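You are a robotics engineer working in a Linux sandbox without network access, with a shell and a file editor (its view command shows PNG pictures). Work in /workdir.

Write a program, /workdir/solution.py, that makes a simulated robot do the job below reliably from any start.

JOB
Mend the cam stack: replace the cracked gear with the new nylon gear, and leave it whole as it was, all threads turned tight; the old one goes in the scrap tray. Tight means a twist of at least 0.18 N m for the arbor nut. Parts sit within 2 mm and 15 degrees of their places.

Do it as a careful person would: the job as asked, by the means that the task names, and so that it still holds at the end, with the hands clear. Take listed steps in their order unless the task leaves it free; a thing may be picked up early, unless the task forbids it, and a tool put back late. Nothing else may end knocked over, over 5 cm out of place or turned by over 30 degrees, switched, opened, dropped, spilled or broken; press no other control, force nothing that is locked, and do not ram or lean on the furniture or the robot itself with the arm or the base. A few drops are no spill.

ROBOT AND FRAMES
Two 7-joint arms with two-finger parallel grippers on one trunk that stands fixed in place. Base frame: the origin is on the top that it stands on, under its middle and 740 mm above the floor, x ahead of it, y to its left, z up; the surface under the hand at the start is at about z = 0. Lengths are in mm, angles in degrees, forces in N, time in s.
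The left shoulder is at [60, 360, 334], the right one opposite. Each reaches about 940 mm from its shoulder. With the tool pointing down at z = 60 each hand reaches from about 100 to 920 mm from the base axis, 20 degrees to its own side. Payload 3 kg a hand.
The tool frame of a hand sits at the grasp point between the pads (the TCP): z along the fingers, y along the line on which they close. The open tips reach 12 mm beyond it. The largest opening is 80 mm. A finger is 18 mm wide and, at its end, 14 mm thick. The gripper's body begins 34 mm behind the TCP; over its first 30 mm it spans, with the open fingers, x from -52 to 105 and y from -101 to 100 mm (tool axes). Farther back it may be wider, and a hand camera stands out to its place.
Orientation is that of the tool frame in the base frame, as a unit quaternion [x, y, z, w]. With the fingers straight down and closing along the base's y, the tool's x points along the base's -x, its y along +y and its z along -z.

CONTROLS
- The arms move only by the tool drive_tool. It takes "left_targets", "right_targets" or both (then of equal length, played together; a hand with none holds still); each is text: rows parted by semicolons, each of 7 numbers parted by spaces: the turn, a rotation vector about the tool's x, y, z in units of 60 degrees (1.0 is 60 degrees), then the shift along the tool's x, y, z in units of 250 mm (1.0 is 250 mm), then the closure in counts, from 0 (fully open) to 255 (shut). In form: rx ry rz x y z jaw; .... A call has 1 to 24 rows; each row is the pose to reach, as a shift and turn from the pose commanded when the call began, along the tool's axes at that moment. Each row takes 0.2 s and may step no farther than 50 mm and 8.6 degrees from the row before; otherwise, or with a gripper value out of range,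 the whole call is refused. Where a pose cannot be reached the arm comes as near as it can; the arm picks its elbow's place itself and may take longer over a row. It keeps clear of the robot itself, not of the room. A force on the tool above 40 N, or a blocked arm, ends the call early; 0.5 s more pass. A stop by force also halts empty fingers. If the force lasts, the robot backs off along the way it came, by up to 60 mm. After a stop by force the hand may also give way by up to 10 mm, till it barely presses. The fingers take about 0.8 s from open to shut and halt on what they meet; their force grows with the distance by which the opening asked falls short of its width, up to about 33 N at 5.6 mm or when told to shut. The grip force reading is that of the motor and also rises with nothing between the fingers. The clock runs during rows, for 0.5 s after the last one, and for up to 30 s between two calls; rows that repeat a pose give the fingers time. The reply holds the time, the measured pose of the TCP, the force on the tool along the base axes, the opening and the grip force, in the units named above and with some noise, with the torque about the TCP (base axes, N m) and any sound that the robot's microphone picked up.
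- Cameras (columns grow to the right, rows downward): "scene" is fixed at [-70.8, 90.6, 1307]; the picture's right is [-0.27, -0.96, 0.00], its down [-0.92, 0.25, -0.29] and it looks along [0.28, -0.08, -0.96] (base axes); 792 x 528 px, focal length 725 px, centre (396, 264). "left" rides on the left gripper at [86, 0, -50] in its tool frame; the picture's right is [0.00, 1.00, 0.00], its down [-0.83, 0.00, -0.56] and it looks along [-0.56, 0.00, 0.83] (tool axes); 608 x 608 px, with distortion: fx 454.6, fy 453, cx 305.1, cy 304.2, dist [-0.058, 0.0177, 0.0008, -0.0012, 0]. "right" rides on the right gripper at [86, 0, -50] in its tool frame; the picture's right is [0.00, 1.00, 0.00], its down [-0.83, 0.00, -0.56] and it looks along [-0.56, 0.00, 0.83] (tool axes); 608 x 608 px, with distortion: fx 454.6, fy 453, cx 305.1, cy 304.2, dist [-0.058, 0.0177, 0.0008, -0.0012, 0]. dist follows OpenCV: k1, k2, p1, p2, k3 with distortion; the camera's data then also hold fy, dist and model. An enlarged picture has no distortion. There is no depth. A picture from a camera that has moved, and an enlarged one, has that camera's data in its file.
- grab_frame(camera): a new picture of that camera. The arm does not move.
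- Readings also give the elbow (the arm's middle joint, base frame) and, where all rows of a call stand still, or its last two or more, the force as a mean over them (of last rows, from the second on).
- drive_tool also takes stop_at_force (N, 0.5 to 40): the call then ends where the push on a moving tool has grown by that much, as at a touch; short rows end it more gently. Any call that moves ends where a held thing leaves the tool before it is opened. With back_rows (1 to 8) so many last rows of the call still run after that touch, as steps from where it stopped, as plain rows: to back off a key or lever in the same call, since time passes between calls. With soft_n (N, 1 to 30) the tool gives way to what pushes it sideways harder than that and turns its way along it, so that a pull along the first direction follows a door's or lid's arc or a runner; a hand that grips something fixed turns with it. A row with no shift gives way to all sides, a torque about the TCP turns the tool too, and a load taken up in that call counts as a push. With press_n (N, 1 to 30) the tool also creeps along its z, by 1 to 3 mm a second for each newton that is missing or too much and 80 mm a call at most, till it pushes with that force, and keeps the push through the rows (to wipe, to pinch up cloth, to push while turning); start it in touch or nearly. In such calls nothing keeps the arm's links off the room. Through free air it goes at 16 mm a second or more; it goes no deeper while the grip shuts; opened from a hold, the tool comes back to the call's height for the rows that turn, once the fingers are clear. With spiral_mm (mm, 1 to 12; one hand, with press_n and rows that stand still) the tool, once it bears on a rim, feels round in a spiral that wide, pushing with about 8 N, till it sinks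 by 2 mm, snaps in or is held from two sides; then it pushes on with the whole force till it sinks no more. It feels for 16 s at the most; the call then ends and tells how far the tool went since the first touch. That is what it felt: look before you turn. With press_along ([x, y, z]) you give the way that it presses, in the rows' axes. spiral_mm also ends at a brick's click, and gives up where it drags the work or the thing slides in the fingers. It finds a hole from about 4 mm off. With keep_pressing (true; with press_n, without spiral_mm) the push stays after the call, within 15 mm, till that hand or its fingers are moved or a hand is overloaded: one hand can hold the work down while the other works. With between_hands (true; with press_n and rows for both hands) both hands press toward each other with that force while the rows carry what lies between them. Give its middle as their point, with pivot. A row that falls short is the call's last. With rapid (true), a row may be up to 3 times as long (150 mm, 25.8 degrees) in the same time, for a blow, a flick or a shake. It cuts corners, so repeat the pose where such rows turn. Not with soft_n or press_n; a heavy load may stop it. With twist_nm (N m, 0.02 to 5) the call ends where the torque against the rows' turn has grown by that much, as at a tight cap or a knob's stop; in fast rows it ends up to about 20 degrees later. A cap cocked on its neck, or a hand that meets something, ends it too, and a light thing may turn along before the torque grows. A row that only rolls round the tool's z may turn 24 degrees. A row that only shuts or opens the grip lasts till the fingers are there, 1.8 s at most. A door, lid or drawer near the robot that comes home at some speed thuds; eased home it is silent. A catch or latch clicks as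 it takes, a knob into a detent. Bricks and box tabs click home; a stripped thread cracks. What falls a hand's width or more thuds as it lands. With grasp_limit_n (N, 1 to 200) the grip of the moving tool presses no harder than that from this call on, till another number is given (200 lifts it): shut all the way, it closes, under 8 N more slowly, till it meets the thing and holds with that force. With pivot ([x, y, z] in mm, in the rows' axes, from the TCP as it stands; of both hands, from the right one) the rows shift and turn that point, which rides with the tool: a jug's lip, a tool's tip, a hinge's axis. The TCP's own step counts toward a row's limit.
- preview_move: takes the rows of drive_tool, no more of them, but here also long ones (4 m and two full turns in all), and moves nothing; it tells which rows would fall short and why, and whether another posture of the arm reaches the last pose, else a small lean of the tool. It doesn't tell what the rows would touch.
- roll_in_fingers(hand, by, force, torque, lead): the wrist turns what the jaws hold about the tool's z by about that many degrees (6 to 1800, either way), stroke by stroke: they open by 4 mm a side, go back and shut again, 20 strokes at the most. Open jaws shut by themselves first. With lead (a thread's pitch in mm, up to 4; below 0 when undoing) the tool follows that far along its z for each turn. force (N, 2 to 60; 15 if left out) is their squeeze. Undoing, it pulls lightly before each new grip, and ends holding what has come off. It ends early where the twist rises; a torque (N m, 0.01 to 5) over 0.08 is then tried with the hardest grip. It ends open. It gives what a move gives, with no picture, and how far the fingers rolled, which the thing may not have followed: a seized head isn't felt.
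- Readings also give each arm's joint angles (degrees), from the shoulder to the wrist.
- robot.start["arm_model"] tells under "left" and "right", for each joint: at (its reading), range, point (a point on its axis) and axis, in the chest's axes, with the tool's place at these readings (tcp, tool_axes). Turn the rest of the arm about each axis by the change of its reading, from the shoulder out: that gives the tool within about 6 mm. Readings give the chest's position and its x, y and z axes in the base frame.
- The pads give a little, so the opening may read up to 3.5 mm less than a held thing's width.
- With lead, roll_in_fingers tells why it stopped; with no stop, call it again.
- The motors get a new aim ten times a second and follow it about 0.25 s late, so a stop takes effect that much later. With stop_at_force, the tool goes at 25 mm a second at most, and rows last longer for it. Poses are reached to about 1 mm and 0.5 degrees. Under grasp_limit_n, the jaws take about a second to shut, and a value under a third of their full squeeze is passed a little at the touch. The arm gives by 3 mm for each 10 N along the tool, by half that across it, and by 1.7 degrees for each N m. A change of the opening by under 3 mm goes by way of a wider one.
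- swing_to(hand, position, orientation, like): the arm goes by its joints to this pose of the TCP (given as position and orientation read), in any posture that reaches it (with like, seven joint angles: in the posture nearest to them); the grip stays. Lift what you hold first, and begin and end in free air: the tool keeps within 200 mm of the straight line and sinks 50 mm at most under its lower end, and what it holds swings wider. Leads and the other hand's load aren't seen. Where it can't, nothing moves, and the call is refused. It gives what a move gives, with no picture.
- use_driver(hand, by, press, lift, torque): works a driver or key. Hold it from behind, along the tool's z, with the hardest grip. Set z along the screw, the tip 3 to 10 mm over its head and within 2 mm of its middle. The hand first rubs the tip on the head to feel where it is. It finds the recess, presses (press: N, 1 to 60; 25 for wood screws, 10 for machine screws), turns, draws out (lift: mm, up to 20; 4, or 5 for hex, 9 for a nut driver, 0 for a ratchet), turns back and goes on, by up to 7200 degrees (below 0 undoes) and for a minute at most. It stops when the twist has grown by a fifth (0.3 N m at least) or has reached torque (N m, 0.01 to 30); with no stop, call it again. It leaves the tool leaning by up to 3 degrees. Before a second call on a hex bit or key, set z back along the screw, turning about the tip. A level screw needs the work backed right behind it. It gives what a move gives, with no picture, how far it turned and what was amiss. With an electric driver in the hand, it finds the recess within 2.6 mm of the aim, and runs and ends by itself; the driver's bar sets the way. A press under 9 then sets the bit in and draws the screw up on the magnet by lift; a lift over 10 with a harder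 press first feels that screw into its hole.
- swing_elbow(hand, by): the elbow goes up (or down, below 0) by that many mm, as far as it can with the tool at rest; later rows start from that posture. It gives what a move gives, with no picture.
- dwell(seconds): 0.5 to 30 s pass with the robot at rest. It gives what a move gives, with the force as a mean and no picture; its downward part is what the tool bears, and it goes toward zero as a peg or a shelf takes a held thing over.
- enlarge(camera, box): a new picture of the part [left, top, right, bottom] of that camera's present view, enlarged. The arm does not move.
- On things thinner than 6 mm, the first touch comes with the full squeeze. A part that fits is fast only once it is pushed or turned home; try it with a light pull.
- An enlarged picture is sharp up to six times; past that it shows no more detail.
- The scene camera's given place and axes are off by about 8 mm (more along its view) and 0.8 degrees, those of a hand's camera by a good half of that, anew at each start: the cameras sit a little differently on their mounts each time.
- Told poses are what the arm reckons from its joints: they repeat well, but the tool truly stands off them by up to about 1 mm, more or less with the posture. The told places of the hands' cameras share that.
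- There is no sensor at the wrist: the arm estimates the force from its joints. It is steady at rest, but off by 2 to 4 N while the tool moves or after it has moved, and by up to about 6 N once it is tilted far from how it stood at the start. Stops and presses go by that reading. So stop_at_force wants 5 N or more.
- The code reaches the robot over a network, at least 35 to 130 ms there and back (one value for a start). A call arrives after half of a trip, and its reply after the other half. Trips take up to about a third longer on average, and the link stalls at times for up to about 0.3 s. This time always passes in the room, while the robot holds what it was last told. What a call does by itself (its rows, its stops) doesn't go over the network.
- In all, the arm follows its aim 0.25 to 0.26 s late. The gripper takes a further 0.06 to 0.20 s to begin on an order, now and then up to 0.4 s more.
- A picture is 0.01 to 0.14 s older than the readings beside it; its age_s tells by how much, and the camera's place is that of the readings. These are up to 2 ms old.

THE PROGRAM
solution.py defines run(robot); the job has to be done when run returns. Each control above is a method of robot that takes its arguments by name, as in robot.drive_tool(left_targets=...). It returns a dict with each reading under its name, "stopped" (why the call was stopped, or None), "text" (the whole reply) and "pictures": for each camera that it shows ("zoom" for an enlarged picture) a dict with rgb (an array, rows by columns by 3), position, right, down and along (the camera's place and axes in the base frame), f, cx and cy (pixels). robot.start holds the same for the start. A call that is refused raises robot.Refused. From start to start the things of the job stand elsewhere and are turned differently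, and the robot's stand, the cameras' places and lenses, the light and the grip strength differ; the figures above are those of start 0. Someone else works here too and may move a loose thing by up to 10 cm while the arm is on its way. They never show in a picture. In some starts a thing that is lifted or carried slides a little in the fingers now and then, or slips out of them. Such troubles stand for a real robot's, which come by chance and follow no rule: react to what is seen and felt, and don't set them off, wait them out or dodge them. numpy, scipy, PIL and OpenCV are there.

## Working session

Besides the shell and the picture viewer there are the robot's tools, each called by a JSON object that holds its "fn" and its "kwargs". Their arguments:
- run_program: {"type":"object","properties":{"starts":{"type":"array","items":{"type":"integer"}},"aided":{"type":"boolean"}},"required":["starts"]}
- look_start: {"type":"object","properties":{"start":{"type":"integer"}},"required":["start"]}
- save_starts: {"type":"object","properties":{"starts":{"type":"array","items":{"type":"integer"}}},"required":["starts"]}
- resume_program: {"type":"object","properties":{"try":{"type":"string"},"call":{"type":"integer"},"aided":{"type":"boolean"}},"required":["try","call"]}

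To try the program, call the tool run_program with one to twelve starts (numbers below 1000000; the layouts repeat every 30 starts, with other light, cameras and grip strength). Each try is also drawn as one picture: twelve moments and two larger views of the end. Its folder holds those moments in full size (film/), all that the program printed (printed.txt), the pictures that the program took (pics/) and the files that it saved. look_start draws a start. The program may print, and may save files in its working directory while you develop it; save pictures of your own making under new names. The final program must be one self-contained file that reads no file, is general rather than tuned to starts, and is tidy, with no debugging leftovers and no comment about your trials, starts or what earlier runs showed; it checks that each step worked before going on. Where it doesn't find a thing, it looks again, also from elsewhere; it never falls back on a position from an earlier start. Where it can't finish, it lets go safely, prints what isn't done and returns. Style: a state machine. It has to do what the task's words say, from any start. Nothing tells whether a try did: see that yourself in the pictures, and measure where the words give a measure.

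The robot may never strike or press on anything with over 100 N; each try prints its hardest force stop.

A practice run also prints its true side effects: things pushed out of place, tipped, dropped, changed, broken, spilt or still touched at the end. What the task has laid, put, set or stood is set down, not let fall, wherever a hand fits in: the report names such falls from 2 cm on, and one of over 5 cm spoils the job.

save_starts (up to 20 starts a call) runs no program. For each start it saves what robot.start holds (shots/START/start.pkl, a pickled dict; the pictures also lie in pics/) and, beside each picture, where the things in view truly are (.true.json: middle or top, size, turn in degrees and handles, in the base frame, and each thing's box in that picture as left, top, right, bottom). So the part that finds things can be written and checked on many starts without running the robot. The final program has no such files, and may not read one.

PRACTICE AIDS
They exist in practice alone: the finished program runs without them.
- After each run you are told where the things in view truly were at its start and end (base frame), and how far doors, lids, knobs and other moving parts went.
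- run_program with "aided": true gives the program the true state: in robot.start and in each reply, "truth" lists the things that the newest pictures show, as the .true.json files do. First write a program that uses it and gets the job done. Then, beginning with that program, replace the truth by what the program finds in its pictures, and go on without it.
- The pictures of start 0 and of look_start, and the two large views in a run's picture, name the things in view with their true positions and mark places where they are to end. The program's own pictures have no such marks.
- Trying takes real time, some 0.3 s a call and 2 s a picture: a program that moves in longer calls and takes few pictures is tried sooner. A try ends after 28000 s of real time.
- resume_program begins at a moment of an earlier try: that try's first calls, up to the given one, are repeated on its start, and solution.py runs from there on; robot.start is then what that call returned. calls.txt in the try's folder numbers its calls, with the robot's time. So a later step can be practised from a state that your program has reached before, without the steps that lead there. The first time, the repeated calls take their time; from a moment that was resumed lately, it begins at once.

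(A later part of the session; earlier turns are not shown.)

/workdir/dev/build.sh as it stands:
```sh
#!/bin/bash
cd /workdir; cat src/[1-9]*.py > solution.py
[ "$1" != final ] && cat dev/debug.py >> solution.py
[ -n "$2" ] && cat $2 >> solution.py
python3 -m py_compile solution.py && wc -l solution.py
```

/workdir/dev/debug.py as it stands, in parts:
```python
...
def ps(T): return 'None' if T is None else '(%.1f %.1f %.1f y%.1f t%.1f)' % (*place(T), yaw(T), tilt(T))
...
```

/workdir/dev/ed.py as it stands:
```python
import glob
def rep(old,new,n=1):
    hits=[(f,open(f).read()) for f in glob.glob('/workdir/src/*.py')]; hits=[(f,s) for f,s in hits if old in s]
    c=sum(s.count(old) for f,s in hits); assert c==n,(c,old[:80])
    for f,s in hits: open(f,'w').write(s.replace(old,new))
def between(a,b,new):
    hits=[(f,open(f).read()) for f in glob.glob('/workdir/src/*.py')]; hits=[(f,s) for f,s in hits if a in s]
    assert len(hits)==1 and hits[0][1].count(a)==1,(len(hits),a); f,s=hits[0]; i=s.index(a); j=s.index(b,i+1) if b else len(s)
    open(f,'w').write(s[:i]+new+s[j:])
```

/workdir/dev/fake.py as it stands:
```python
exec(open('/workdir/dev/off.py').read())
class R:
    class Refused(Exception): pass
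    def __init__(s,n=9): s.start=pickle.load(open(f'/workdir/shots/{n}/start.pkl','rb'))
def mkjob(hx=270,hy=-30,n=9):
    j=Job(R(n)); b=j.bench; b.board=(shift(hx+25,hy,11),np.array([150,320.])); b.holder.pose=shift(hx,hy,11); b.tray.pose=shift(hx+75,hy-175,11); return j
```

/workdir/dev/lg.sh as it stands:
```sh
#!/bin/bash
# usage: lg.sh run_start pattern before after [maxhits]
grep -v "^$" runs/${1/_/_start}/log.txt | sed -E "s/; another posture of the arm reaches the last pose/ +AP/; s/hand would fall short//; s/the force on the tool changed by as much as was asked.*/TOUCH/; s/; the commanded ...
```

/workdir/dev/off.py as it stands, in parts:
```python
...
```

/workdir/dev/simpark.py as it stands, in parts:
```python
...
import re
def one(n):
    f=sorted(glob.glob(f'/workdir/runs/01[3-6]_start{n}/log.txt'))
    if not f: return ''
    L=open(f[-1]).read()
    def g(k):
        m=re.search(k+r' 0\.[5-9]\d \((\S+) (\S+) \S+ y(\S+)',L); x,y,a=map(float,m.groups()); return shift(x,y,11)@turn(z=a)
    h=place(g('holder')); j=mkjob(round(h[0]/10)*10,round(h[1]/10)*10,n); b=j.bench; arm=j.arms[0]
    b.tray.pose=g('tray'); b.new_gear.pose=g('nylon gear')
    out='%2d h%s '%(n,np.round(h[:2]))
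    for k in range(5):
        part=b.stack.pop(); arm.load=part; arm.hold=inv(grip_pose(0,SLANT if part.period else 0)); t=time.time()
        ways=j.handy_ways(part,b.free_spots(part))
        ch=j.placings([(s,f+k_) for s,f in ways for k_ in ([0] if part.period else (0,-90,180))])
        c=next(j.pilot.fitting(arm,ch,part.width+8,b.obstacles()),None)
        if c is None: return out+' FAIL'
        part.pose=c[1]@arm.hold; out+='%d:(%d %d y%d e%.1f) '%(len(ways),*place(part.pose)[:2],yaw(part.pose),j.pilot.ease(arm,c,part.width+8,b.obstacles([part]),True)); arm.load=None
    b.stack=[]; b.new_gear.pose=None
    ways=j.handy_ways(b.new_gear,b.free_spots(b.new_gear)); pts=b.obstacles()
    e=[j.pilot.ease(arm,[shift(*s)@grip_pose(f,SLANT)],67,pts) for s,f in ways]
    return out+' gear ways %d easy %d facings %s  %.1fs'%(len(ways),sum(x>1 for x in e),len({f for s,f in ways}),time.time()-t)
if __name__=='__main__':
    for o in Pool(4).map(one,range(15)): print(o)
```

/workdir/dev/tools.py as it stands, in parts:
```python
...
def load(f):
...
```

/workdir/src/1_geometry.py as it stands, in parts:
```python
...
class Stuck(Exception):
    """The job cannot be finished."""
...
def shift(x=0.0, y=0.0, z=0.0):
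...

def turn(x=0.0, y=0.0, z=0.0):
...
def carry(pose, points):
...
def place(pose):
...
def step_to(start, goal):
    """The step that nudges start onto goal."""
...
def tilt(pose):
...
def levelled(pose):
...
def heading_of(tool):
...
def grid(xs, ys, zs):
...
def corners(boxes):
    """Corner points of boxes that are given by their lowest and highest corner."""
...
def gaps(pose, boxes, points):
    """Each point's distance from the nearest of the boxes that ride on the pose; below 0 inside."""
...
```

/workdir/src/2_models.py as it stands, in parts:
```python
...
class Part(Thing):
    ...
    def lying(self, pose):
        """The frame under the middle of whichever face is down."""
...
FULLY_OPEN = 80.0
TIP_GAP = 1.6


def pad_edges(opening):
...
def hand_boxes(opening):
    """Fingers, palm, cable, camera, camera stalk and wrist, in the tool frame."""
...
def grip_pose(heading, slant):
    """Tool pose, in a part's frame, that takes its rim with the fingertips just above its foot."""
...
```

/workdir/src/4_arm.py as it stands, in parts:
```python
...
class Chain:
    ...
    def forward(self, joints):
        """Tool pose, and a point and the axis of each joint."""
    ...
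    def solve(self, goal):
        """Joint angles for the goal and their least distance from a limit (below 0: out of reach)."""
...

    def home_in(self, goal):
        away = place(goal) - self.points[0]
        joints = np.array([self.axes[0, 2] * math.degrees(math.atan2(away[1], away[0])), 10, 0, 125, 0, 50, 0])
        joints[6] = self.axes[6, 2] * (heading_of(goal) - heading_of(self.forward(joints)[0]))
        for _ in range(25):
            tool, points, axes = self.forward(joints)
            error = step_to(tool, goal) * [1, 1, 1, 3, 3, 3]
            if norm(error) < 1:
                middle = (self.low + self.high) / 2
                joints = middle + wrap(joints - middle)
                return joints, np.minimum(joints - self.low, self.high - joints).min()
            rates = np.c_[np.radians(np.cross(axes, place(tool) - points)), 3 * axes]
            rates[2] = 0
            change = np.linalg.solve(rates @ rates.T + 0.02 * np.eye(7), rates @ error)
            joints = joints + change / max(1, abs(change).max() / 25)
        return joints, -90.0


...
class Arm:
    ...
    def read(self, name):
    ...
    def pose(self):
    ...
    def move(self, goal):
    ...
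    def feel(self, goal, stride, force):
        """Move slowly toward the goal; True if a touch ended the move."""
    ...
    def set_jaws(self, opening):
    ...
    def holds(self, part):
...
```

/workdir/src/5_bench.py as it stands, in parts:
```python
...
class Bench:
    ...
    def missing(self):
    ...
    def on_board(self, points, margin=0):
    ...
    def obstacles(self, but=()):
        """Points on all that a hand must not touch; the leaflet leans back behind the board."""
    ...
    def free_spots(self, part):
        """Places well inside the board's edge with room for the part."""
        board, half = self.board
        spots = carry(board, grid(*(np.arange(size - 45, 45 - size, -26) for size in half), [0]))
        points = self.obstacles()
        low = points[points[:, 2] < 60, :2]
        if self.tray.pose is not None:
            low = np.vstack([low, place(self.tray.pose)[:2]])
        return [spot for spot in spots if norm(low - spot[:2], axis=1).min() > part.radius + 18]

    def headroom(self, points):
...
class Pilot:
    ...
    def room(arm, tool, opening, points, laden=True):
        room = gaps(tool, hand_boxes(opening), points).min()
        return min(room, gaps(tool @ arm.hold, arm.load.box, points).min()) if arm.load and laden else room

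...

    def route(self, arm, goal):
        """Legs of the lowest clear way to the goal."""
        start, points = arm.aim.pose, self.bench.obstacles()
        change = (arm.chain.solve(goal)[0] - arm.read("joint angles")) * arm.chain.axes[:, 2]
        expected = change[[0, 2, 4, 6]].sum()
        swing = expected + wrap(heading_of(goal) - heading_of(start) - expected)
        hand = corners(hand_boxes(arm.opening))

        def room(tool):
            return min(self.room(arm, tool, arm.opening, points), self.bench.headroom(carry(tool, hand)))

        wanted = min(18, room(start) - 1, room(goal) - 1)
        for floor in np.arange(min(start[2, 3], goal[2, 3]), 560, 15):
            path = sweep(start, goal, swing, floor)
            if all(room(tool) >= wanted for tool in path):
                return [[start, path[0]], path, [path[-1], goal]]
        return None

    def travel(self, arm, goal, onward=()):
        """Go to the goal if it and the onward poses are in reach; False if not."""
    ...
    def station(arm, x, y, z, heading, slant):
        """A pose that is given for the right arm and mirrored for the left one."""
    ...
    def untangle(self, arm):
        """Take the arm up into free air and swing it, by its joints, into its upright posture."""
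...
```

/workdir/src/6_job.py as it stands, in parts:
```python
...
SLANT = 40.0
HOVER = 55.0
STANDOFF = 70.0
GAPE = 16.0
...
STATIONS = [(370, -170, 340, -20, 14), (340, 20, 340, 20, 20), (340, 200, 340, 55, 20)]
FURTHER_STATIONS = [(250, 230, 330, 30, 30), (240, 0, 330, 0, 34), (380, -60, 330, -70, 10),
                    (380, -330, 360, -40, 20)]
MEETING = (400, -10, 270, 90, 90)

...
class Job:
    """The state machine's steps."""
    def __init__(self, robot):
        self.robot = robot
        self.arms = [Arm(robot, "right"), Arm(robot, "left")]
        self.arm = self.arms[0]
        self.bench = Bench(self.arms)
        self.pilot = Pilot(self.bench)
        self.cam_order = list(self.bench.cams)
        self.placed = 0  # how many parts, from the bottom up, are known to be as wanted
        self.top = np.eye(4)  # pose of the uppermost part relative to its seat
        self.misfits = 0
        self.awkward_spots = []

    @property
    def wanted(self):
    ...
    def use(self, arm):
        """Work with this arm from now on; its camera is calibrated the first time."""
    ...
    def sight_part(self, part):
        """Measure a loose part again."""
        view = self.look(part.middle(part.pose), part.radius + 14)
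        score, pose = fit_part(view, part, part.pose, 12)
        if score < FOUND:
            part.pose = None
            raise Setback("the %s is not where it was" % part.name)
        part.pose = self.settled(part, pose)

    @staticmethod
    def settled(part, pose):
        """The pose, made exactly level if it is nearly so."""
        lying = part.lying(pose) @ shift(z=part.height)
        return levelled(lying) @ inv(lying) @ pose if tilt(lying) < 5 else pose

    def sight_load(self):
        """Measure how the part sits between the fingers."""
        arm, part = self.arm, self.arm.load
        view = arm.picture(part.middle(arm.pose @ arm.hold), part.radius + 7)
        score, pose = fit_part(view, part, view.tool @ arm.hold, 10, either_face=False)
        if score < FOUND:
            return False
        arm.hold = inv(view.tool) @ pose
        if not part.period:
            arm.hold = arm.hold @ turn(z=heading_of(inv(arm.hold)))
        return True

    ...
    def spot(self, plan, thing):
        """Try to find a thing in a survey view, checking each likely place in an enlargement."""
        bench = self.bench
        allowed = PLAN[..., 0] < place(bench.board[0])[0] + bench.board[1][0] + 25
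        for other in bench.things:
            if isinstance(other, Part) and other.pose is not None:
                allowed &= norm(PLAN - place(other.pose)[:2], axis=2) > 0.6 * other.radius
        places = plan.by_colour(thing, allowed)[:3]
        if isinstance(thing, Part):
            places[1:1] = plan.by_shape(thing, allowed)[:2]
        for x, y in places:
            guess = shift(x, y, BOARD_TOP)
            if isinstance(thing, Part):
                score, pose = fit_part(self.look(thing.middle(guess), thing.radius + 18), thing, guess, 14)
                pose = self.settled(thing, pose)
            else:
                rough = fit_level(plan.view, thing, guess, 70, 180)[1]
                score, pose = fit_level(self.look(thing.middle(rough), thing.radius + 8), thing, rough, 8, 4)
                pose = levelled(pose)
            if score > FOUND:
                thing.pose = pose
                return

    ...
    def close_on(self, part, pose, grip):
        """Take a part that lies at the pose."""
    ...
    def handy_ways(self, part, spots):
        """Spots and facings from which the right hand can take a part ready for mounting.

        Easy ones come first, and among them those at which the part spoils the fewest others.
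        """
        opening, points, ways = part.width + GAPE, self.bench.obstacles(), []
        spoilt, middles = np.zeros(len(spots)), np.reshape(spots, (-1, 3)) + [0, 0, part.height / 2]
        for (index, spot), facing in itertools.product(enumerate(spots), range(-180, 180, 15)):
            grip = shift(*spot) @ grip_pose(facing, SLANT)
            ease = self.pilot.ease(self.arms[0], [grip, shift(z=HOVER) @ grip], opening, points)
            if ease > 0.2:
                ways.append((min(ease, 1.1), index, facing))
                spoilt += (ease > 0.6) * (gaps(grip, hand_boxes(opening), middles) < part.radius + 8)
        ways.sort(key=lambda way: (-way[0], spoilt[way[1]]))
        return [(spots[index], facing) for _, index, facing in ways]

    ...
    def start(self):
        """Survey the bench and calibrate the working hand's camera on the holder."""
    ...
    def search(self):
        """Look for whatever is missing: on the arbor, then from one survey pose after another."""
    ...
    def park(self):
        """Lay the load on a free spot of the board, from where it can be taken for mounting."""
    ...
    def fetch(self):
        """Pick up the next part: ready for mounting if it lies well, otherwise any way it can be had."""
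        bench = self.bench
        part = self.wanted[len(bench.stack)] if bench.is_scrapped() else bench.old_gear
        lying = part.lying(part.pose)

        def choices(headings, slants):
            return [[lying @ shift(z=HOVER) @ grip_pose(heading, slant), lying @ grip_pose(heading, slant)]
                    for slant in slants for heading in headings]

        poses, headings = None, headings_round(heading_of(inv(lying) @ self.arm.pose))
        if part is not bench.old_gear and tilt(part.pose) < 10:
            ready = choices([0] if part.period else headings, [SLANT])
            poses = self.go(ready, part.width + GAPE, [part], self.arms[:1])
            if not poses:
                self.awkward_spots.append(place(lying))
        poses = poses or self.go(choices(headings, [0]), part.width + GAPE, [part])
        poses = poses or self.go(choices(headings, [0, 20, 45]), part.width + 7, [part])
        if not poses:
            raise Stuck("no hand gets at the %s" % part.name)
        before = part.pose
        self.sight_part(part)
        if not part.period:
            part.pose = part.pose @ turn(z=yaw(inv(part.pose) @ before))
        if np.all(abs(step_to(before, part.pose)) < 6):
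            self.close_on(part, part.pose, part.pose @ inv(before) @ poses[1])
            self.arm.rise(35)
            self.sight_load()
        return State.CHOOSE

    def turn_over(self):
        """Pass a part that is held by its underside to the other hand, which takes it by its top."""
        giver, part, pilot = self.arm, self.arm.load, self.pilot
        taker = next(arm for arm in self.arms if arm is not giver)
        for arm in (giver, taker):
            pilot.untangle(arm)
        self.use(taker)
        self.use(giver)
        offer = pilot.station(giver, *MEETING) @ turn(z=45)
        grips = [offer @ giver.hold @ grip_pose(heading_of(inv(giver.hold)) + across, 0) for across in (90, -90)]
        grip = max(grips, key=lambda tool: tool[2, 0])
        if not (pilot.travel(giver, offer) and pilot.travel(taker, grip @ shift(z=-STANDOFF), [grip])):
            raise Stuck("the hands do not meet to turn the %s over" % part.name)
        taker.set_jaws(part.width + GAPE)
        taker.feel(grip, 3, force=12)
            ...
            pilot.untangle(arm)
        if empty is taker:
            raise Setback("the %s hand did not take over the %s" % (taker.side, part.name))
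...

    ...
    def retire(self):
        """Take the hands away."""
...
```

View /workdir/runs/019_start8/film.png

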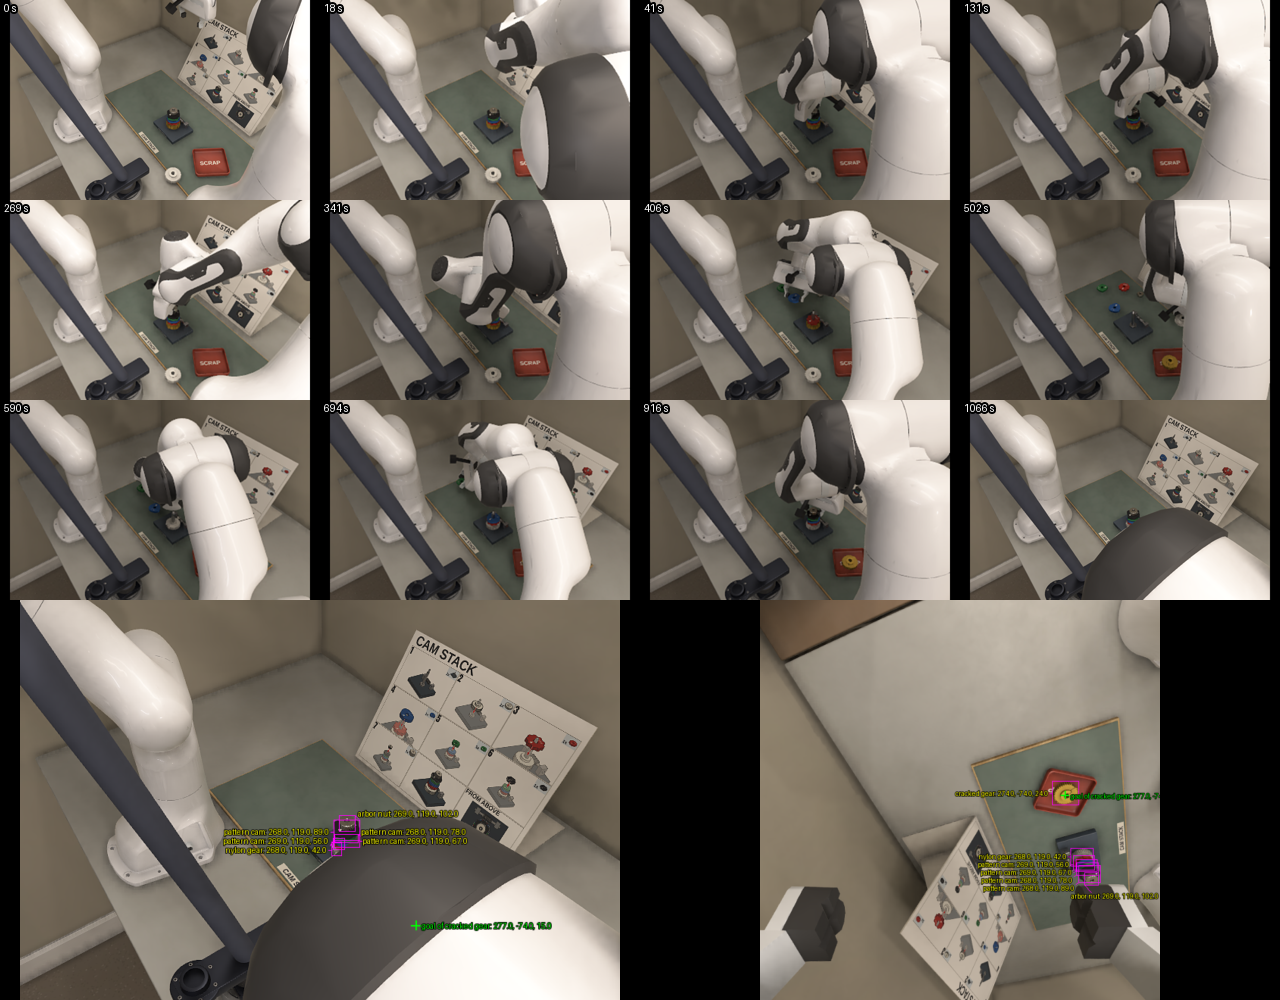

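```bash
cd /workdir && cat > /tmp/e.py <<'E'
exec(open('/workdir/dev/ed.py').read())
rep('''    def home_in(self, goal):
''','''    def forearm(self, goal):
        """Frame of the forearm with the tool at the goal: at the wrist, y along its axis, z away from the elbow."""
        _, points, axes = self.forward(self.solve(goal)[0])
        along = axes[4] * np.sign(axes[4] @ (points[5] - points[3]))
        frame = shift(*points[5])
        frame[:3, :3] = np.transpose([np.cross(axes[5], along), axes[5], along])
        return frame

    def home_in(self, goal):
''')
rep('''TIP_GAP = 1.6
''','''TIP_GAP = 1.6
FOREARM = np.array([[(-62, -70, -390), (62, 145, 62)]], float)
''')
between('''        room = gaps(tool, hand_boxes''','''    def route(self''','''        """Least distance of the hand, its load and the forearm from the points."""
        room = gaps(tool, hand_boxes(opening), points).min()
        if arm.load and laden:
            room = min(room, gaps(tool @ arm.hold, arm.load.box, points).min())
        return min(room, gaps(arm.chain.forearm(tool), FOREARM, points).min()) if room > 0 else room

    def ease(self, arm, tools, opening, points, laden=False):
        """1 or more for poses with room and joint travel to spare, 0 or less for unfit ones."""
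        ease, hand = math.inf, corners(hand_boxes(opening))
        for tool in tools:
            ease = min(ease, (self.room(arm, tool, opening, points, laden) - 1) / 8)
            if ease <= 0 or self.bench.headroom(carry(tool, hand)) < -0.5:
                return 0
            joints, margin = arm.chain.solve(tool)
            if tilt(tool) < 150:
                margin = min(margin, joints[5] - 8)  # a slanted hand needs a bent wrist to be steered
            wrist = place(arm.chain.forearm(tool))
            other_shoulder = norm((wrist - arm.shoulder * [1, -1, 1])[:2])
            mast = norm(self.bench.mast - wrist, axis=1).min()
            ease = min(ease, (margin - 4) / 14, (other_shoulder - 250) / 50, (mast - 70) / 50)
        return ease

''')
between('''    @staticmethod
    def settled(''','''    def sight_load(self''','''    def settled(self, part, pose, view):
        """The pose, made level if it is nearly so, and then set on the ground if it is about there."""
        face = part.lying(pose) @ shift(z=part.height)
        if tilt(face) > 5:
            return pose
        sight = place(face) - place(view.camera)
        above = self.bench.headroom(place(face)[None]) - part.height
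        return shift(*-sight / sight[2] * above * (above < 2.5)) @ levelled(face) @ inv(face) @ pose

''')
rep("part.pose = self.settled(part, pose)","part.pose = self.settled(part, pose, view)")
rep("pose = self.settled(thing, pose)","pose = self.settled(thing, pose, plan.view)")
rep('''        self.awkward_spots = []
''','''        self.awkward_spots = []
        self.foiled_grips = []
''')
between('''        def choices(headings, slants):''','''        poses, headings = None''','''        def choices(headings, slants):
            grips = [lying @ grip_pose(heading, slant) for slant in slants for heading in headings]
            return [[shift(*lying[:3, 2] * HOVER) @ grip, grip] for grip in grips
                    if all(norm(step_to(grip, foiled)) > 20 for foiled in self.foiled_grips)]

''')
rep('''            self.close_on(part, part.pose, part.pose @ inv(before) @ poses[1])
''','''            self.foiled_grips.append(poses[1])
            self.close_on(part, part.pose, part.pose @ inv(before) @ poses[1])
            self.foiled_grips.clear()
''')
E
python3 /tmp/e.py && dev/build.sh && time python3 dev/simpark.py; dev/lg.sh 019_1 '== mount red cam t 572' 3 7 | cut -c1-150
cat > /tmp/t.py <<'E'
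exec(open('/workdir/dev/fake.py').read())
for hx in (270,320):
  for hy in (-80,-30,20,70,120,170):
    j=mkjob(hx,hy); b=j.bench; pts=b.obstacles([b.holder]); 
    print(hx,hy,[[round(j.pilot.ease(a,[b.holder.pose@shift(z=z)@grip_pose(0,SLANT)],67,pts),1) for z in (22,73,130)] for a in j.arms], round(j.pilot.ease(j.arms[0],[b.holder.pose@shift(z=88)@grip_pose(-65,0)],44,pts),1), [round(j.pilot.ease(j.arms[0],[j.pilot.station(j.arms[0],*s)],80,pts),1) for s in STATIONS+FURTHER_STATIONS])
E
python3 /tmp/t.py | sed 's/np.float64//g; s/[()]//g'
```

```text
1755 solution.py
 0 h[271.  21.] 517:(399 294 y-165 e1.6) 465:(374 113 y-59 e1.2) 420:(192 190 y135 e1.1) 317:(373 217 y0 e1.1) 258:(270 295 y-180 e1.4)  gear ways 151 easy 5 facings 22  12.6s
 1 h[323.  70.] 454:(450 319 y-165 e1.3) 365:(450 189 y-45 e1.4) 325:(397 293 y15 e1.1) 270:(294 345 y150 e1.3) 209:(242 240 y150 e1.3)  gear ways 269 easy 52 facings 22  14.5s
 2 h[319. -31.] 831:(450 89 y180 e3.2) 725:(450 245 y-14 e1.3) 666:(241 245 y-180 e1.3) 576:(241 88 y-135 e1.7) 460:(319 245 y-180 e2.6)  gear ways 379 easy 58 facings 22  18.7s
 3 h[272.  18.] 476:(400 295 y-165 e1.6) 417:(374 113 y-59 e1.2) 369:(192 190 y135 e1.1) 266:(373 217 y0 e1.1) 207:(270 295 y-180 e1.4)  gear ways 151 easy 5 facings 21  12.8s
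 4 h[272. 121.] 191:(322 213 y59 e1.4) 116:(295 369 y150 e1.1) 73:(269 291 y135 e0.9) 38:(218 -47 y-75 e0.8) 21:(347 317 y105 e0.8)  gear ways 53 easy 4 facings 18  9.8s
 5 h[272. 118.] 167:(322 213 y59 e1.4) 122:(400 -150 y-45 e1.3) 105:(296 369 y150 e1.1) 62:(270 291 y135 e0.9) 25:(348 316 y105 e0.8)  gear ways 18 easy 0 facings 11  9.0s
 6 h[320.  18.] 639:(450 295 y180 e2.2) 532:(424 113 y-59 e1.6) 483:(242 139 y-135 e1.1) 398:(242 269 y-180 e1.1) 296:(320 295 y-180 e1.7)  gear ways 332 easy 39 facings 22  16.3s
 7 h[319.  70.] 439:(450 319 y-165 e1.3) 369:(424 -201 y75 e1.1) 360:(450 189 y-45 e1.4) 320:(397 293 y15 e1.1) 263:(294 345 y150 e1.3)  gear ways 210 easy 24 facings 21  13.7s
 8 h[272. 118.] 150:(322 213 y59 e1.4) 110:(400 -150 y-29 e1.2) 103:(296 395 y150 e1.1) 76:(270 317 y150 e1.0) 31:(348 343 y119 e0.8)  gear ways 23 easy 0 facings 14  9.7s
 9 h[270. -30.] 640:(400 245 y180 e2.1) 557:(374 63 y-59 e1.6) 502:(192 89 y-135 e1.1) 442:(218 219 y-180 e1.1) 287:(296 245 y-180 e1.7)  gear ways 221 easy 21 facings 24  11.7s
10 h[321. 120.] 295:(268 5 y-90 e1.3) 251:(398 394 y105 e1.2) 212:(268 317 y-180 e1.3) 128:(346 317 y135 e1.5) 89:(449 265 y-14 e1.1)  gear ways 184 easy 30 facings 24  11.6s
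11 h[322.  71.] 416:(450 319 y-165 e1.3) 347:(424 -201 y75 e1.1) 340:(450 189 y-45 e1.4) 300:(397 293 y15 e1.1) 243:(294 345 y150 e1.3)  gear ways 210 easy 24 facings 22  14.7s
12 h[269.  70.] 304:(348 163 y-105 e1.0) 234:(270 345 y165 e1.1) 184:(322 293 y119 e1.2) 138:(244 240 y135 e1.1) 52:(218 -174 y-165 e0.8)  gear ways 62 easy 0 facings 21  7.4s
13 h[321.  70.] 407:(450 319 y-165 e1.3) 346:(424 -201 y75 e1.1) 338:(450 189 y-45 e1.4) 299:(397 293 y15 e1.1) 243:(294 345 y150 e1.3)  gear ways 184 easy 22 facings 22  6.5s
14 h[319.  67.] 546:(450 319 y-165 e1.3) 448:(267 -201 y-165 e1.1) 381:(450 188 y-45 e1.4) 341:(398 293 y15 e1.1) 284:(293 345 y150 e1.3)  gear ways 287 easy 39 facings 23  7.1s
 drive r t572.2  [245.1 242.5 62.5] h179.7 s40.0 F [-2.0 0.5 -2.6] w 45.8 q [50 48 18 92 25 63 48]  
 v40 fit_part red cam 0.89 (244.1 242.6 45.7 y179.9 t0.2) 0.1s
 grip True [-0.97  0.03 16.83] h-0.2 s39.9 roll -0.2
== mount red cam t 572.2
 swing r t573.3 {'by': 200} [245.1 242.6 62.6] h179.7 s40.0 F [-1.7 0.3 -2.5] w 45.8 q [50 48 18 92 25 63 48]  ['right hand out of reach approached as
 drive r t578.5  [286.1 145.6 167.7] h-79.7 s0.2 F [0.4 1.0 0.2] w 45.8 q [42 16 24 126 -10 40 -28]  
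 drive r t581.9  [319.0 69.4 145.1] h-0.6 s39.8 F [1.4 -0.6 0.5] w 45.0 q [45 11 21 140 -78 40 -48]  
 v41 fit_part red cam 0.86 (320.4 69.3 127.9 y11.5 t0.6) 0.2s
 grip True [-1.23  0.26 17.2 ] h-12.2 s39.3 roll -0.2
== park red cam t 581.9
 drive r t589.6  [279.9 -152.6 158.8] h-134.0 s19.1 F [1.2 0.9 -2.0] w 45.0 q [25 -14 20 160 5 52 -6]  
270 -80 [[0.8, 0.5, 0], [1.8, 1.9, 2.0]] 0.3 [1.0, 1.8, 2.2, 0.8, 1.2, 2.4, 0.6]
270 -30 [[1.3, 1.0, 0.8], [1.8, 1.7, 1.5]] 0.9 [1.0, 1.8, 2.2, 0.8, 1.2, 2.4, 0.6]
270 20 [[1.8, 1.5, 1.3], [1.4, 1.1, 0.9]] 1.4 [1.0, 1.8, 2.2, 0.8, 1.2, 2.4, 0.6]
270 70 [[1.8, 1.9, 1.9], [0.9, 0.6, 0.3]] 2.0 [1.0, 1.8, 2.2, 0.8, 1.2, 2.4, 0.6]
270 120 [[1.4, 1.5, 1.6], [0.5, 0.1, -0.2]] 2.3 [1.0, 1.8, 2.2, 0.8, 1.2, 2.4, 0.6]
270 170 [[0.6, 0.7, 0.7], [0.1, -0.3, 0]] 1.5 [1.0, 1.8, 2.2, 0.8, 1.2, 2.4, 0.6]
320 -80 [[1.1, 0.8, 0.5], [1.7, 1.7, 1.8]] 0.7 [1.0, 1.8, 2.2, 0.8, 1.2, 2.4, 0.6]
320 -30 [[1.6, 1.3, 1.0], [1.6, 1.6, 1.7]] 1.2 [1.0, 1.8, 2.2, 0.8, 1.2, 2.4, 0.6]
320 20 [[1.6, 1.6, 1.6], [1.6, 1.4, 1.1]] 1.8 [1.0, 1.8, 2.2, 0.8, 1.2, 2.4, 0.6]
320 70 [[1.7, 1.7, 1.8], [1.2, 0.9, 0.6]] 2.4 [1.0, 1.8, 2.2, 0.8, 1.2, 2.4, 0.6]
320 120 [[1.8, 1.8, 2.0], [0.8, 0.5, 0.2]] 2.7 [1.0, 1.8, 2.2, 0.8, 1.2, 2.4, 0.6]
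320 170 [[1.1, 1.2, 1.2], [0.4, 0.1, -0.2]] 2.0 [1.0, 1.8, 2.2, 0.8, 1.2, 2.4, 0.6]
real	4m25.897s
user	8m9.967s
sys	0m0.415s
```

```bash
cd /workdir && cat > /tmp/e.py <<'E'
exec(open('/workdir/dev/ed.py').read())
rep('''        """Places well inside the board's edge with room for the part."""''','''        """Places on the board with room for the part."""''')
rep('''        spots = carry(board, grid(*(np.arange(size - 45, 45 - size, -26) for size in half), [0]))
''','''        rows = [np.r_[size - 30, np.arange(size - 48, 40 - size, -26), 30 - size] for size in half]
        spots = carry(board, grid(*rows, [0]))
''')
rep('''        Easy ones come first, and among them those at which the part spoils the fewest others.
''','''        Easy ones away from the board's edge come first, and of these the ones that spoil the fewest others.
''')
rep('''ways.append((min(ease, 1.1), index, facing))''','''ways.append((min(ease, 1.1 if self.bench.on_board(spot, 39) else 0.7), index, facing))''')
E
python3 /tmp/e.py; python3 - <<'E'
s=open('/workdir/dev/simpark.py').read()
s=s.replace("def one(n):\n","def one(a):\n    n,dx,dy=a\n").replace("return shift(x,y,11)@turn(z=a)","return shift(x+dx,y+dy,11)@turn(z=a)").replace("Pool(4).map(one,range(15))","Pool(2).map(one,eval(sys.argv[1]))")
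open('/workdir/dev/simpark.py','w').write(s)
E
nproc; time OMP_NUM_THREADS=1 python3 dev/simpark.py "[(5,0,0),(8,0,0),(8,0,50),(9,0,-50),(8,-50,0),(9,-50,0)]"
```

```text
2
 5 h[272. 118.] 258:(345 210 y59 e1.7) 213:(397 -153 y-45 e1.4) 163:(345 340 y119 e1.2) 134:(241 288 y-165 e0.8) 78:(414 28 y0 e1.2)  gear ways 52 easy 0 facings 19  7.9s
 8 h[272. 118.] 220:(345 210 y59 e1.7) 179:(397 -153 y-29 e1.2) 147:(345 340 y119 e1.2) 118:(241 288 y-165 e0.9) 62:(414 28 y0 e1.2)  gear ways 43 easy 0 facings 15  7.6s
 8 h[272. 168.] 153:(415 -104 y180 e1.3) 107:(293 364 y150 e1.1) 67:(175 -119 y-119 e1.0) 55:(414 78 y0 e0.8) 33:(345 -120 y90 e0.9)  gear ways 28 easy 0 facings 16  9.1s
 9 h[270. -80.] 990:(371 10 y-165 e2.0) 921:(189 36 y-135 e1.5) 830:(189 191 y150 e1.2) 680:(397 88 y-45 e1.5) 577:(319 36 y-45 e1.4)  gear ways 465 easy 128 facings 24  12.6s
 8 h[222. 118.] 117:(295 210 y59 e1.1) 97:(365 -127 y-29 e1.1) 68:(243 314 y-165 e0.8) 38:(364 28 y0 e0.8) 16:(243 236 y-150 e0.5)  gear ways 12 easy 0 facings 9  6.8s
 9 h[220. -30.] 545:(321 60 y-165 e2.0) 481:(139 137 y165 e1.4) 387:(346 138 y-14 e1.4) 308:(217 138 y-165 e1.8) 169:(243 216 y-165 e1.2)  gear ways 54 easy 3 facings 14  7.9s
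real	2m15.456s
user	4m8.723s
sys	0m0.118s
```

```bash
cd /workdir && cat > dev/x_flip.py <<'E'

def _run(robot):
    job = Job(robot); b = job.bench
    job.start()
    if b.missing(): job.search()
    old = b.old_gear; b.old_gear = b.new_gear
    for k in range(2):
        while not job.arm.load: job.fetch()
        print('held, tilt of hold', round(tilt(job.arm.hold)), job.arm.side)
        job.turn_over()
        print('turned', round(tilt(job.arm.hold)), job.arm.side)
        job.park()
        print('parked', ps(b.new_gear.pose))
        b.new_gear.pose = None; job.search(); print('found', ps(b.new_gear.pose))
    job.retire()
E
dev/build.sh debug dev/x_flip.py
```

```text
1771 solution.py
```

{"fn": "run_program", "kwargs": {"starts": [0,11], "aided": true}}

```text
start 0: the program crashed; ended at 25 s after 24 calls; force stops 0; side effects: none; picture: runs/020_start0/film.png
truly, at the start (base frame, mm): nylon gear middle [370.0, 26.0, 20.0], turned 106.0 degrees; pattern cam middle [270.0, 20.0, 56.0], turned -90.0 degrees; pattern cam middle [270.0, 20.0, 67.0], turned -90.0 degrees; pattern cam middle [270.0, 20.0, 78.0], turned -90.0 degrees; pattern cam middle [270.0, 20.0, 89.0], turned -90.0 degrees; arbor nut middle [270.0, 20.0, 102.0], turned -90.0 degrees; cracked gear middle [270.0, 20.0, 42.0], turned -90.0 degrees; cams scrap top [345.0, -155.0, 15.0], turned -90.0 degrees; cam stack leaflet middle [565.0, 20.0, 133.0], turned -90.0 degrees; cam stack job board middle [295.0, 20.0, 6.0], turned -90.0 degrees; scrap tray middle [345.0, -155.0, 20.0], turned -90.0 degrees; cam arbor holder middle [270.0, 20.0, 59.0], turned -90.0 degrees
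truly, at the end (base frame, mm): nylon gear middle [388.0, 110.0, 20.0], turned 107.0 degrees; pattern cam middle [270.0, 20.0, 56.0], turned -90.0 degrees; pattern cam middle [270.0, 20.0, 67.0], turned -90.0 degrees; pattern cam middle [270.0, 20.0, 89.0], turned -90.0 degrees; cracked gear middle [270.0, 20.0, 42.0], turned -90.0 degrees; cam stack job board middle [295.0, 20.0, 6.0], turned -90.0 degrees; cam arbor holder middle [270.0, 20.0, 59.0], turned -90.0 degrees; cam stack leaflet middle [565.0, 20.0, 133.0], turned -90.0 degrees; scrap tray middle [345.0, -155.0, 20.0], turned -90.0 degrees
cpu 4
Traceback (most recent call last):
  File "solution.py", line 1751, in run
    try: _run(Spy(robot))
         ~~~~^^^^^^^^^^^^
  File "solution.py", line 1764, in _run
    while not job.arm.load: job.fetch()
                            ~~~~~~~~~^^
  File "solution.py", line 1741, in g
    try: r = f(s, *a, **k)
             ~^^^^^^^^^^^^
  File "solution.py", line 1520, in fetch
    self.sight_part(part)
    ~~~~~~~~~~~~~~~^^^^^^
  File "solution.py", line 1154, in sight_part
    raise Setback("the %s is not where it was" % part.name)
<run_path>.Setback: the nylon gear is not where it was

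start 11: the program crashed; ended at 67 s after 53 calls; force stops 0; side effects: cams gear is still touched; picture: runs/020_start11/film.png
truly, at the start (base frame, mm): nylon gear middle [237.0, -121.0, 20.0], turned 45.0 degrees; pattern cam middle [320.0, 70.0, 56.0], turned -90.0 degrees; pattern cam middle [320.0, 70.0, 67.0], turned -90.0 degrees; pattern cam middle [320.0, 70.0, 78.0], turned -90.0 degrees; pattern cam middle [320.0, 70.0, 89.0], turned -90.0 degrees; arbor nut middle [320.0, 70.0, 102.0], turned -90.0 degrees; cracked gear middle [320.0, 70.0, 42.0], turned -90.0 degrees; cams scrap top [352.0, -109.0, 15.0], turned -71.0 degrees; cam stack leaflet middle [615.0, 74.0, 133.0], turned -88.0 degrees; scrap tray middle [352.0, -109.0, 20.0], turned -71.0 degrees
truly, at the end (base frame, mm): nylon gear middle [400.0, 5.0, 270.0], turned 180.0 degrees; pattern cam middle [320.0, 70.0, 56.0], turned -90.0 degrees; pattern cam middle [320.0, 70.0, 67.0], turned -90.0 degrees; pattern cam middle [320.0, 70.0, 78.0], turned -90.0 degrees; pattern cam middle [320.0, 70.0, 89.0], turned -90.0 degrees; arbor nut middle [320.0, 70.0, 102.0], turned -90.0 degrees; cracked gear middle [320.0, 70.0, 42.0], turned -90.0 degrees; cams scrap top [352.0, -109.0, 15.0], turned -71.0 degrees; cam arbor holder middle [320.0, 70.0, 59.0], turned -90.0 degrees; cam stack job board middle [345.0, 70.0, 6.0], turned -90.0 degrees; scrap tray middle [352.0, -109.0, 20.0], turned -71.0 degrees; cam stack leaflet middle [615.0, 74.0, 133.0], turned -88.0 degrees
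held, tilt of hold 180 left
cpu 5
Traceback (most recent call last):
  File "solution.py", line 1751, in run
    try: _run(Spy(robot))
         ~~~~^^^^^^^^^^^^
  File "solution.py", line 1766, in _run
    job.turn_over()
    ~~~~~~~~~~~~~^^
  File "solution.py", line 1741, in g
    try: r = f(s, *a, **k)
             ~^^^^^^^^^^^^
  File "solution.py", line 1543, in turn_over
    raise Stuck("the hands do not meet to turn the %s over" % part.name)
<run_path>.Stuck: the hands do not meet to turn the nylon gear over
```

```bash
cd /workdir && dev/lg.sh 020_11 '== turn_over' 0 14 | cut -c1-260; grep preview runs/020_start11/log.txt | tail -1
```

```text
== turn_over nylon gear t 47.4
 swing l t48.8 {'by': 200} [236.4 -121.4 59.3] h55.5 s0.2 F [0.4 0.8 -0.1] w 50.2 q [52 25 16 134 -17 23 -43]  
 drive l t53.7  [440.2 170.1 370.2] h90.2 s0.3 F [-0.2 -0.4 -1.3] w 50.2 q [24 -23 2 137 1 66 -64]  
 swing l t54.5  [440.1 170.1 370.2] h90.2 s0.1 F [0.1 -0.9 -1.1] w 50.2 q [26 -23 0 137 0 66 -64]  
 swing r t55.3 {'by': 200} [398.5 -400.1 499.5] h-110.0 s0.2 F [-0.9 -1.0 0.7] w 79.9 q [13 -40 -13 130 -8 90 -68]  ['right hand out of reach approached as far as the arm can: row 1']
 drive r t58.4  [440.3 -169.7 369.9] h-90.2 s0.2 F [-0.1 -0.7 0.6] w 79.9 q [26 -23 0 137 0 66 -63]  
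 swing r t59.2  [440.1 -169.5 370.0] h-90.2 s0.2 F [-0.1 -0.9 0.8] w 79.9 q [26 -23 0 137 0 66 -63]  
 drive l t64.1  [408.8 46.8 292.9] h-139.7 s28.5 F [0.4 -0.8 -0.6] w 50.2 q [17 -12 16 140 40 54 46]  
 drive l t66.8  [399.4 10.3 269.7] h-90.5 s89.9 F [-0.2 -2.6 -0.2] w 50.2 q [20 0 5 152 112 79 -19]  
 preview right : row 10 11 12 13 14 15 16 17 18 (row 10: the arm would meet the other arm; short by 10.0 mm and 4.0 degrees; no clear posture reaches the last pose from here)
!! turn_over Stuck the hands do not meet to turn the nylon gear over
Traceback (most recent call last):
 File "solution.py" line 1751 in run
 try: _run(Spy(robot))
 ~~~~^^^^^^^^^^^^
```

```bash
cd /workdir && cat > /tmp/e.py <<'E'
exec(open('/workdir/dev/ed.py').read())
rep("STANDOFF = 70.0","STANDOFF = 130.0")
rep("MEETING = (400, -10, 270, 90, 90)","MEETING = (420, -10, 300, 90, 90)")
between('''        if not (pilot.travel(giver, offer)''','''        if empty is taker:''','''        taker.opening = part.width + GAPE
        if not all(pilot.travel(arm, tool @ shift(z=-STANDOFF)) for arm, tool in ((giver, offer), (taker, grip))):
            raise Stuck("the hands do not meet to turn the %s over" % part.name)
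        giver.move(offer)
        taker.move(grip @ shift(z=-part.height - 10))
        taker.feel(grip, 2, force=12)
        taker.set_jaws(0)
        if taker.holds(part):
            taker.load, taker.hold, giver.load = part, inv(taker.pose) @ giver.pose @ giver.hold, None
            self.use(taker)
        empty = giver if taker.load else taker
        empty.set_jaws(part.width + GAPE)
        for arm in (empty, self.arm):
            arm.move(arm.aim.pose @ shift(z=-STANDOFF))
            pilot.untangle(arm)
''')
E
python3 /tmp/e.py; python3 - <<'E'
s=open('/workdir/dev/x_flip.py').read()
s=s.replace("        while not job.arm.load: job.fetch()\n","""        while not job.arm.load:
            try: job.fetch()
            except Setback: job.search()
""")
open('/workdir/dev/x_flip.py','w').write(s)
E
dev/build.sh debug dev/x_flip.py
```

```text
1775 solution.py
```

{"fn": "run_program", "kwargs": {"starts": [0,11], "aided": true}}

```text
start 0: the program crashed; ended at 53 s after 42 calls; force stops 0; side effects: cams gear is still touched; picture: runs/021_start0/film.png
truly, at the start (base frame, mm): nylon gear middle [370.0, 26.0, 20.0], turned 106.0 degrees; pattern cam middle [270.0, 20.0, 56.0], turned -90.0 degrees; pattern cam middle [270.0, 20.0, 67.0], turned -90.0 degrees; pattern cam middle [270.0, 20.0, 78.0], turned -90.0 degrees; pattern cam middle [270.0, 20.0, 89.0], turned -90.0 degrees; arbor nut middle [270.0, 20.0, 102.0], turned -90.0 degrees; cracked gear middle [270.0, 20.0, 42.0], turned -90.0 degrees; cams scrap top [345.0, -155.0, 15.0], turned -90.0 degrees; cam stack leaflet middle [565.0, 20.0, 133.0], turned -90.0 degrees; cam stack job board middle [295.0, 20.0, 6.0], turned -90.0 degrees; scrap tray middle [345.0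, -155.0, 20.0], turned -90.0 degrees; cam arbor holder middle [270.0, 20.0, 59.0], turned -90.0 degrees
truly, at the end (base frame, mm): nylon gear middle [420.0, -135.0, 300.0], turned -180.0 degrees; pattern cam middle [270.0, 20.0, 56.0], turned -90.0 degrees; pattern cam middle [270.0, 20.0, 67.0], turned -90.0 degrees; pattern cam middle [270.0, 20.0, 78.0], turned -90.0 degrees; pattern cam middle [270.0, 20.0, 89.0], turned -90.0 degrees; arbor nut middle [270.0, 20.0, 102.0], turned -90.0 degrees; cracked gear middle [270.0, 20.0, 42.0], turned -90.0 degrees; cams scrap top [345.0, -155.0, 15.0], turned -90.0 degrees; scrap tray middle [345.0, -155.0, 20.0], turned -90.0 degrees; cam stack leaflet middle [565.0, 20.0, 133.0], turned -90.0 degrees; cam arbor holder middle [270.0, 20.0, 59.0], turned -90.0 degrees; cam stack job board middle [295.0, 20.0, 6.0], turned -90.0 degrees
held, tilt of hold 180 right
cpu 4
Traceback (most recent call last):
  File "solution.py", line 1753, in run
    try: _run(Spy(robot))
         ~~~~^^^^^^^^^^^^
  File "solution.py", line 1770, in _run
    job.turn_over()
    ~~~~~~~~~~~~~^^
  File "solution.py", line 1743, in g
    try: r = f(s, *a, **k)
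             ~^^^^^^^^^^^^
  File "solution.py", line 1544, in turn_over
    raise Stuck("the hands do not meet to turn the %s over" % part.name)
<run_path>.Stuck: the hands do not meet to turn the nylon gear over

start 11: the program crashed; ended at 88 s after 69 calls; force stops 0; side effects: cams gear is still touched; picture: runs/021_start11/film.png
truly, at the start (base frame, mm): nylon gear middle [237.0, -121.0, 20.0], turned 45.0 degrees; pattern cam middle [320.0, 70.0, 56.0], turned -90.0 degrees; pattern cam middle [320.0, 70.0, 67.0], turned -90.0 degrees; pattern cam middle [320.0, 70.0, 78.0], turned -90.0 degrees; pattern cam middle [320.0, 70.0, 89.0], turned -90.0 degrees; arbor nut middle [320.0, 70.0, 102.0], turned -90.0 degrees; cracked gear middle [320.0, 70.0, 42.0], turned -90.0 degrees; cams scrap top [352.0, -109.0, 15.0], turned -71.0 degrees; cam stack leaflet middle [615.0, 74.0, 133.0], turned -88.0 degrees; scrap tray middle [352.0, -109.0, 20.0], turned -71.0 degrees
truly, at the end (base frame, mm): nylon gear middle [420.0, -135.0, 301.0], turned -180.0 degrees; pattern cam middle [320.0, 70.0, 56.0], turned -90.0 degrees; pattern cam middle [320.0, 70.0, 67.0], turned -90.0 degrees; pattern cam middle [320.0, 70.0, 78.0], turned -90.0 degrees; pattern cam middle [320.0, 70.0, 89.0], turned -90.0 degrees; arbor nut middle [320.0, 70.0, 102.0], turned -90.0 degrees; cracked gear middle [320.0, 70.0, 42.0], turned -90.0 degrees; cams scrap top [352.0, -109.0, 15.0], turned -71.0 degrees; scrap tray middle [352.0, -109.0, 20.0], turned -71.0 degrees; cam stack leaflet middle [615.0, 74.0, 133.0], turned -88.0 degrees; cam arbor holder middle [320.0, 70.0, 59.0], turned -90.0 degrees; cam stack job board middle [345.0, 70.0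, 6.0], turned -90.0 degrees
held, tilt of hold 180 right
cpu 7
Traceback (most recent call last):
  File "solution.py", line 1753, in run
    try: _run(Spy(robot))
         ~~~~^^^^^^^^^^^^
  File "solution.py", line 1770, in _run
    job.turn_over()
    ~~~~~~~~~~~~~^^
  File "solution.py", line 1743, in g
    try: r = f(s, *a, **k)
             ~^^^^^^^^^^^^
  File "solution.py", line 1544, in turn_over
    raise Stuck("the hands do not meet to turn the %s over" % part.name)
<run_path>.Stuck: the hands do not meet to turn the nylon gear over
```

```bash
cd /workdir && for s in 0 11; do dev/lg.sh 021_$s '!! turn_over' 5 0 | cut -c1-260; grep preview runs/021_start$s/log.txt | tail -1; done
```

```text
 drive l t42.9  [440.1 169.9 370.1] h90.0 s0.1 F [0.6 -0.3 -0.1] w 79.9 q [16 -23 10 137 4 66 -67]  
 swing l t44.0  [439.8 169.7 370.3] h89.8 s0.1 F [0.2 1.0 0.5] w 79.9 q [26 -23 0 137 0 66 -64]  
 drive r t49.1  [425.3 -147.5 317.6] h127.9 s23.2 F [2.0 0.7 1.9] w 50.4 q [7 -12 15 133 21 76 67]  
 drive r t52.7  [419.9 -139.8 300.4] h90.1 s90.1 F [5.2 3.1 4.1] w 50.4 q [0 -7 2 156 92 89 77]  
 preview left : row 11 12 13 14 15 16 17 (row 11: the arm would meet the other arm; short by 7.0 mm and 2.0 degrees; no clear posture reaches the last pose from here)
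!! turn_over Stuck the hands do not meet to turn the nylon gear over
   preview left hand would fall short: row 11, 12, 13, 14, 15, 16, 17 (row 11: the arm would meet the other arm; short by 7.0 mm and 2.0 degrees; no clear posture reaches the last pose from here)
 drive l t78.7  [439.2 169.6 369.6] h90.0 s0.4 F [0.9 1.1 0.3] w 67.0 q [26 -23 1 137 0 66 -64]  
 swing l t79.5  [439.2 169.8 369.7] h90.0 s0.4 F [0.8 1.0 -0.1] w 67.0 q [26 -23 1 137 0 66 -64]  
 drive r t84.3  [425.2 -146.8 317.7] h128.0 s23.1 F [-0.8 -0.1 -2.4] w 50.8 q [6 -12 16 133 21 76 67]  
 drive r t87.9  [419.7 -139.3 300.2] h90.1 s90.2 F [-1.8 -0.2 -1.8] w 50.8 q [-1 -7 3 156 92 89 77]  
 preview left : row 11 12 13 14 15 16 17 (row 11: the arm would meet the other arm; short by 5.0 mm and 2.0 degrees; no clear posture reaches the last pose from here)
!! turn_over Stuck the hands do not meet to turn the nylon gear over
   preview left hand would fall short: row 11, 12, 13, 14, 15, 16, 17 (row 11: the arm would meet the other arm; short by 5.0 mm and 2.0 degrees; no clear posture reaches the last pose from here)
```

```bash
cd /workdir && cat > /tmp/e.py <<'E'
exec(open('/workdir/dev/ed.py').read())
rep('''        offer = pilot.station(giver, *MEETING) @ turn(z=45)
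        grips = [offer @ giver.hold @ grip_pose(heading_of(inv(giver.hold)) + across, 0) for across in (90, -90)]
''','''        offer, free_face = pilot.station(giver, *MEETING) @ turn(z=45), part.lying(giver.hold)
        grips = [offer @ free_face @ grip_pose(heading_of(inv(free_face)) + across, 0) for across in (90, -90)]
''')
E
python3 /tmp/e.py; dev/build.sh debug dev/x_flip.py
```

```text
1775 solution.py
```

{"fn": "run_program", "kwargs": {"starts": [0], "aided": true}}

```text
start 0: the program ran to its end; ended at 291 s after 170 calls; force stops 0; side effects: none; picture: runs/022_start0/film.png
truly, at the start (base frame, mm): nylon gear middle [370.0, 26.0, 20.0], turned 106.0 degrees; pattern cam middle [270.0, 20.0, 56.0], turned -90.0 degrees; pattern cam middle [270.0, 20.0, 67.0], turned -90.0 degrees; pattern cam middle [270.0, 20.0, 78.0], turned -90.0 degrees; pattern cam middle [270.0, 20.0, 89.0], turned -90.0 degrees; arbor nut middle [270.0, 20.0, 102.0], turned -90.0 degrees; cracked gear middle [270.0, 20.0, 42.0], turned -90.0 degrees; cams scrap top [345.0, -155.0, 15.0], turned -90.0 degrees; cam stack leaflet middle [565.0, 20.0, 133.0], turned -90.0 degrees; cam stack job board middle [295.0, 20.0, 6.0], turned -90.0 degrees; scrap tray middle [345.0, -155.0, 20.0], turned -90.0 degrees; cam arbor holder middle [270.0, 20.0, 59.0], turned -90.0 degrees
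truly, at the end (base frame, mm): nylon gear middle [396.0, 291.0, 20.0], turned -75.0 degrees; pattern cam middle [270.0, 20.0, 56.0], turned -90.0 degrees; pattern cam middle [270.0, 20.0, 67.0], turned -90.0 degrees; pattern cam middle [270.0, 20.0, 78.0], turned -90.0 degrees; pattern cam middle [270.0, 20.0, 89.0], turned -90.0 degrees; arbor nut middle [270.0, 20.0, 102.0], turned -90.0 degrees; cracked gear middle [270.0, 20.0, 42.0], turned -90.0 degrees; cams scrap top [345.0, -155.0, 15.0], turned -90.0 degrees
held, tilt of hold 180 right
turned 0 left
parked (189.3 -151.4 29.0 y-150.1 t180.0)
found (188.1 -151.6 29.0 y-150.6 t180.0)
held, tilt of hold 0 left
turned 179 right
parked (397.5 290.6 11.0 y14.7 t0.0)
found (396.6 291.6 11.0 y14.7 t0.0)
cpu 41
```

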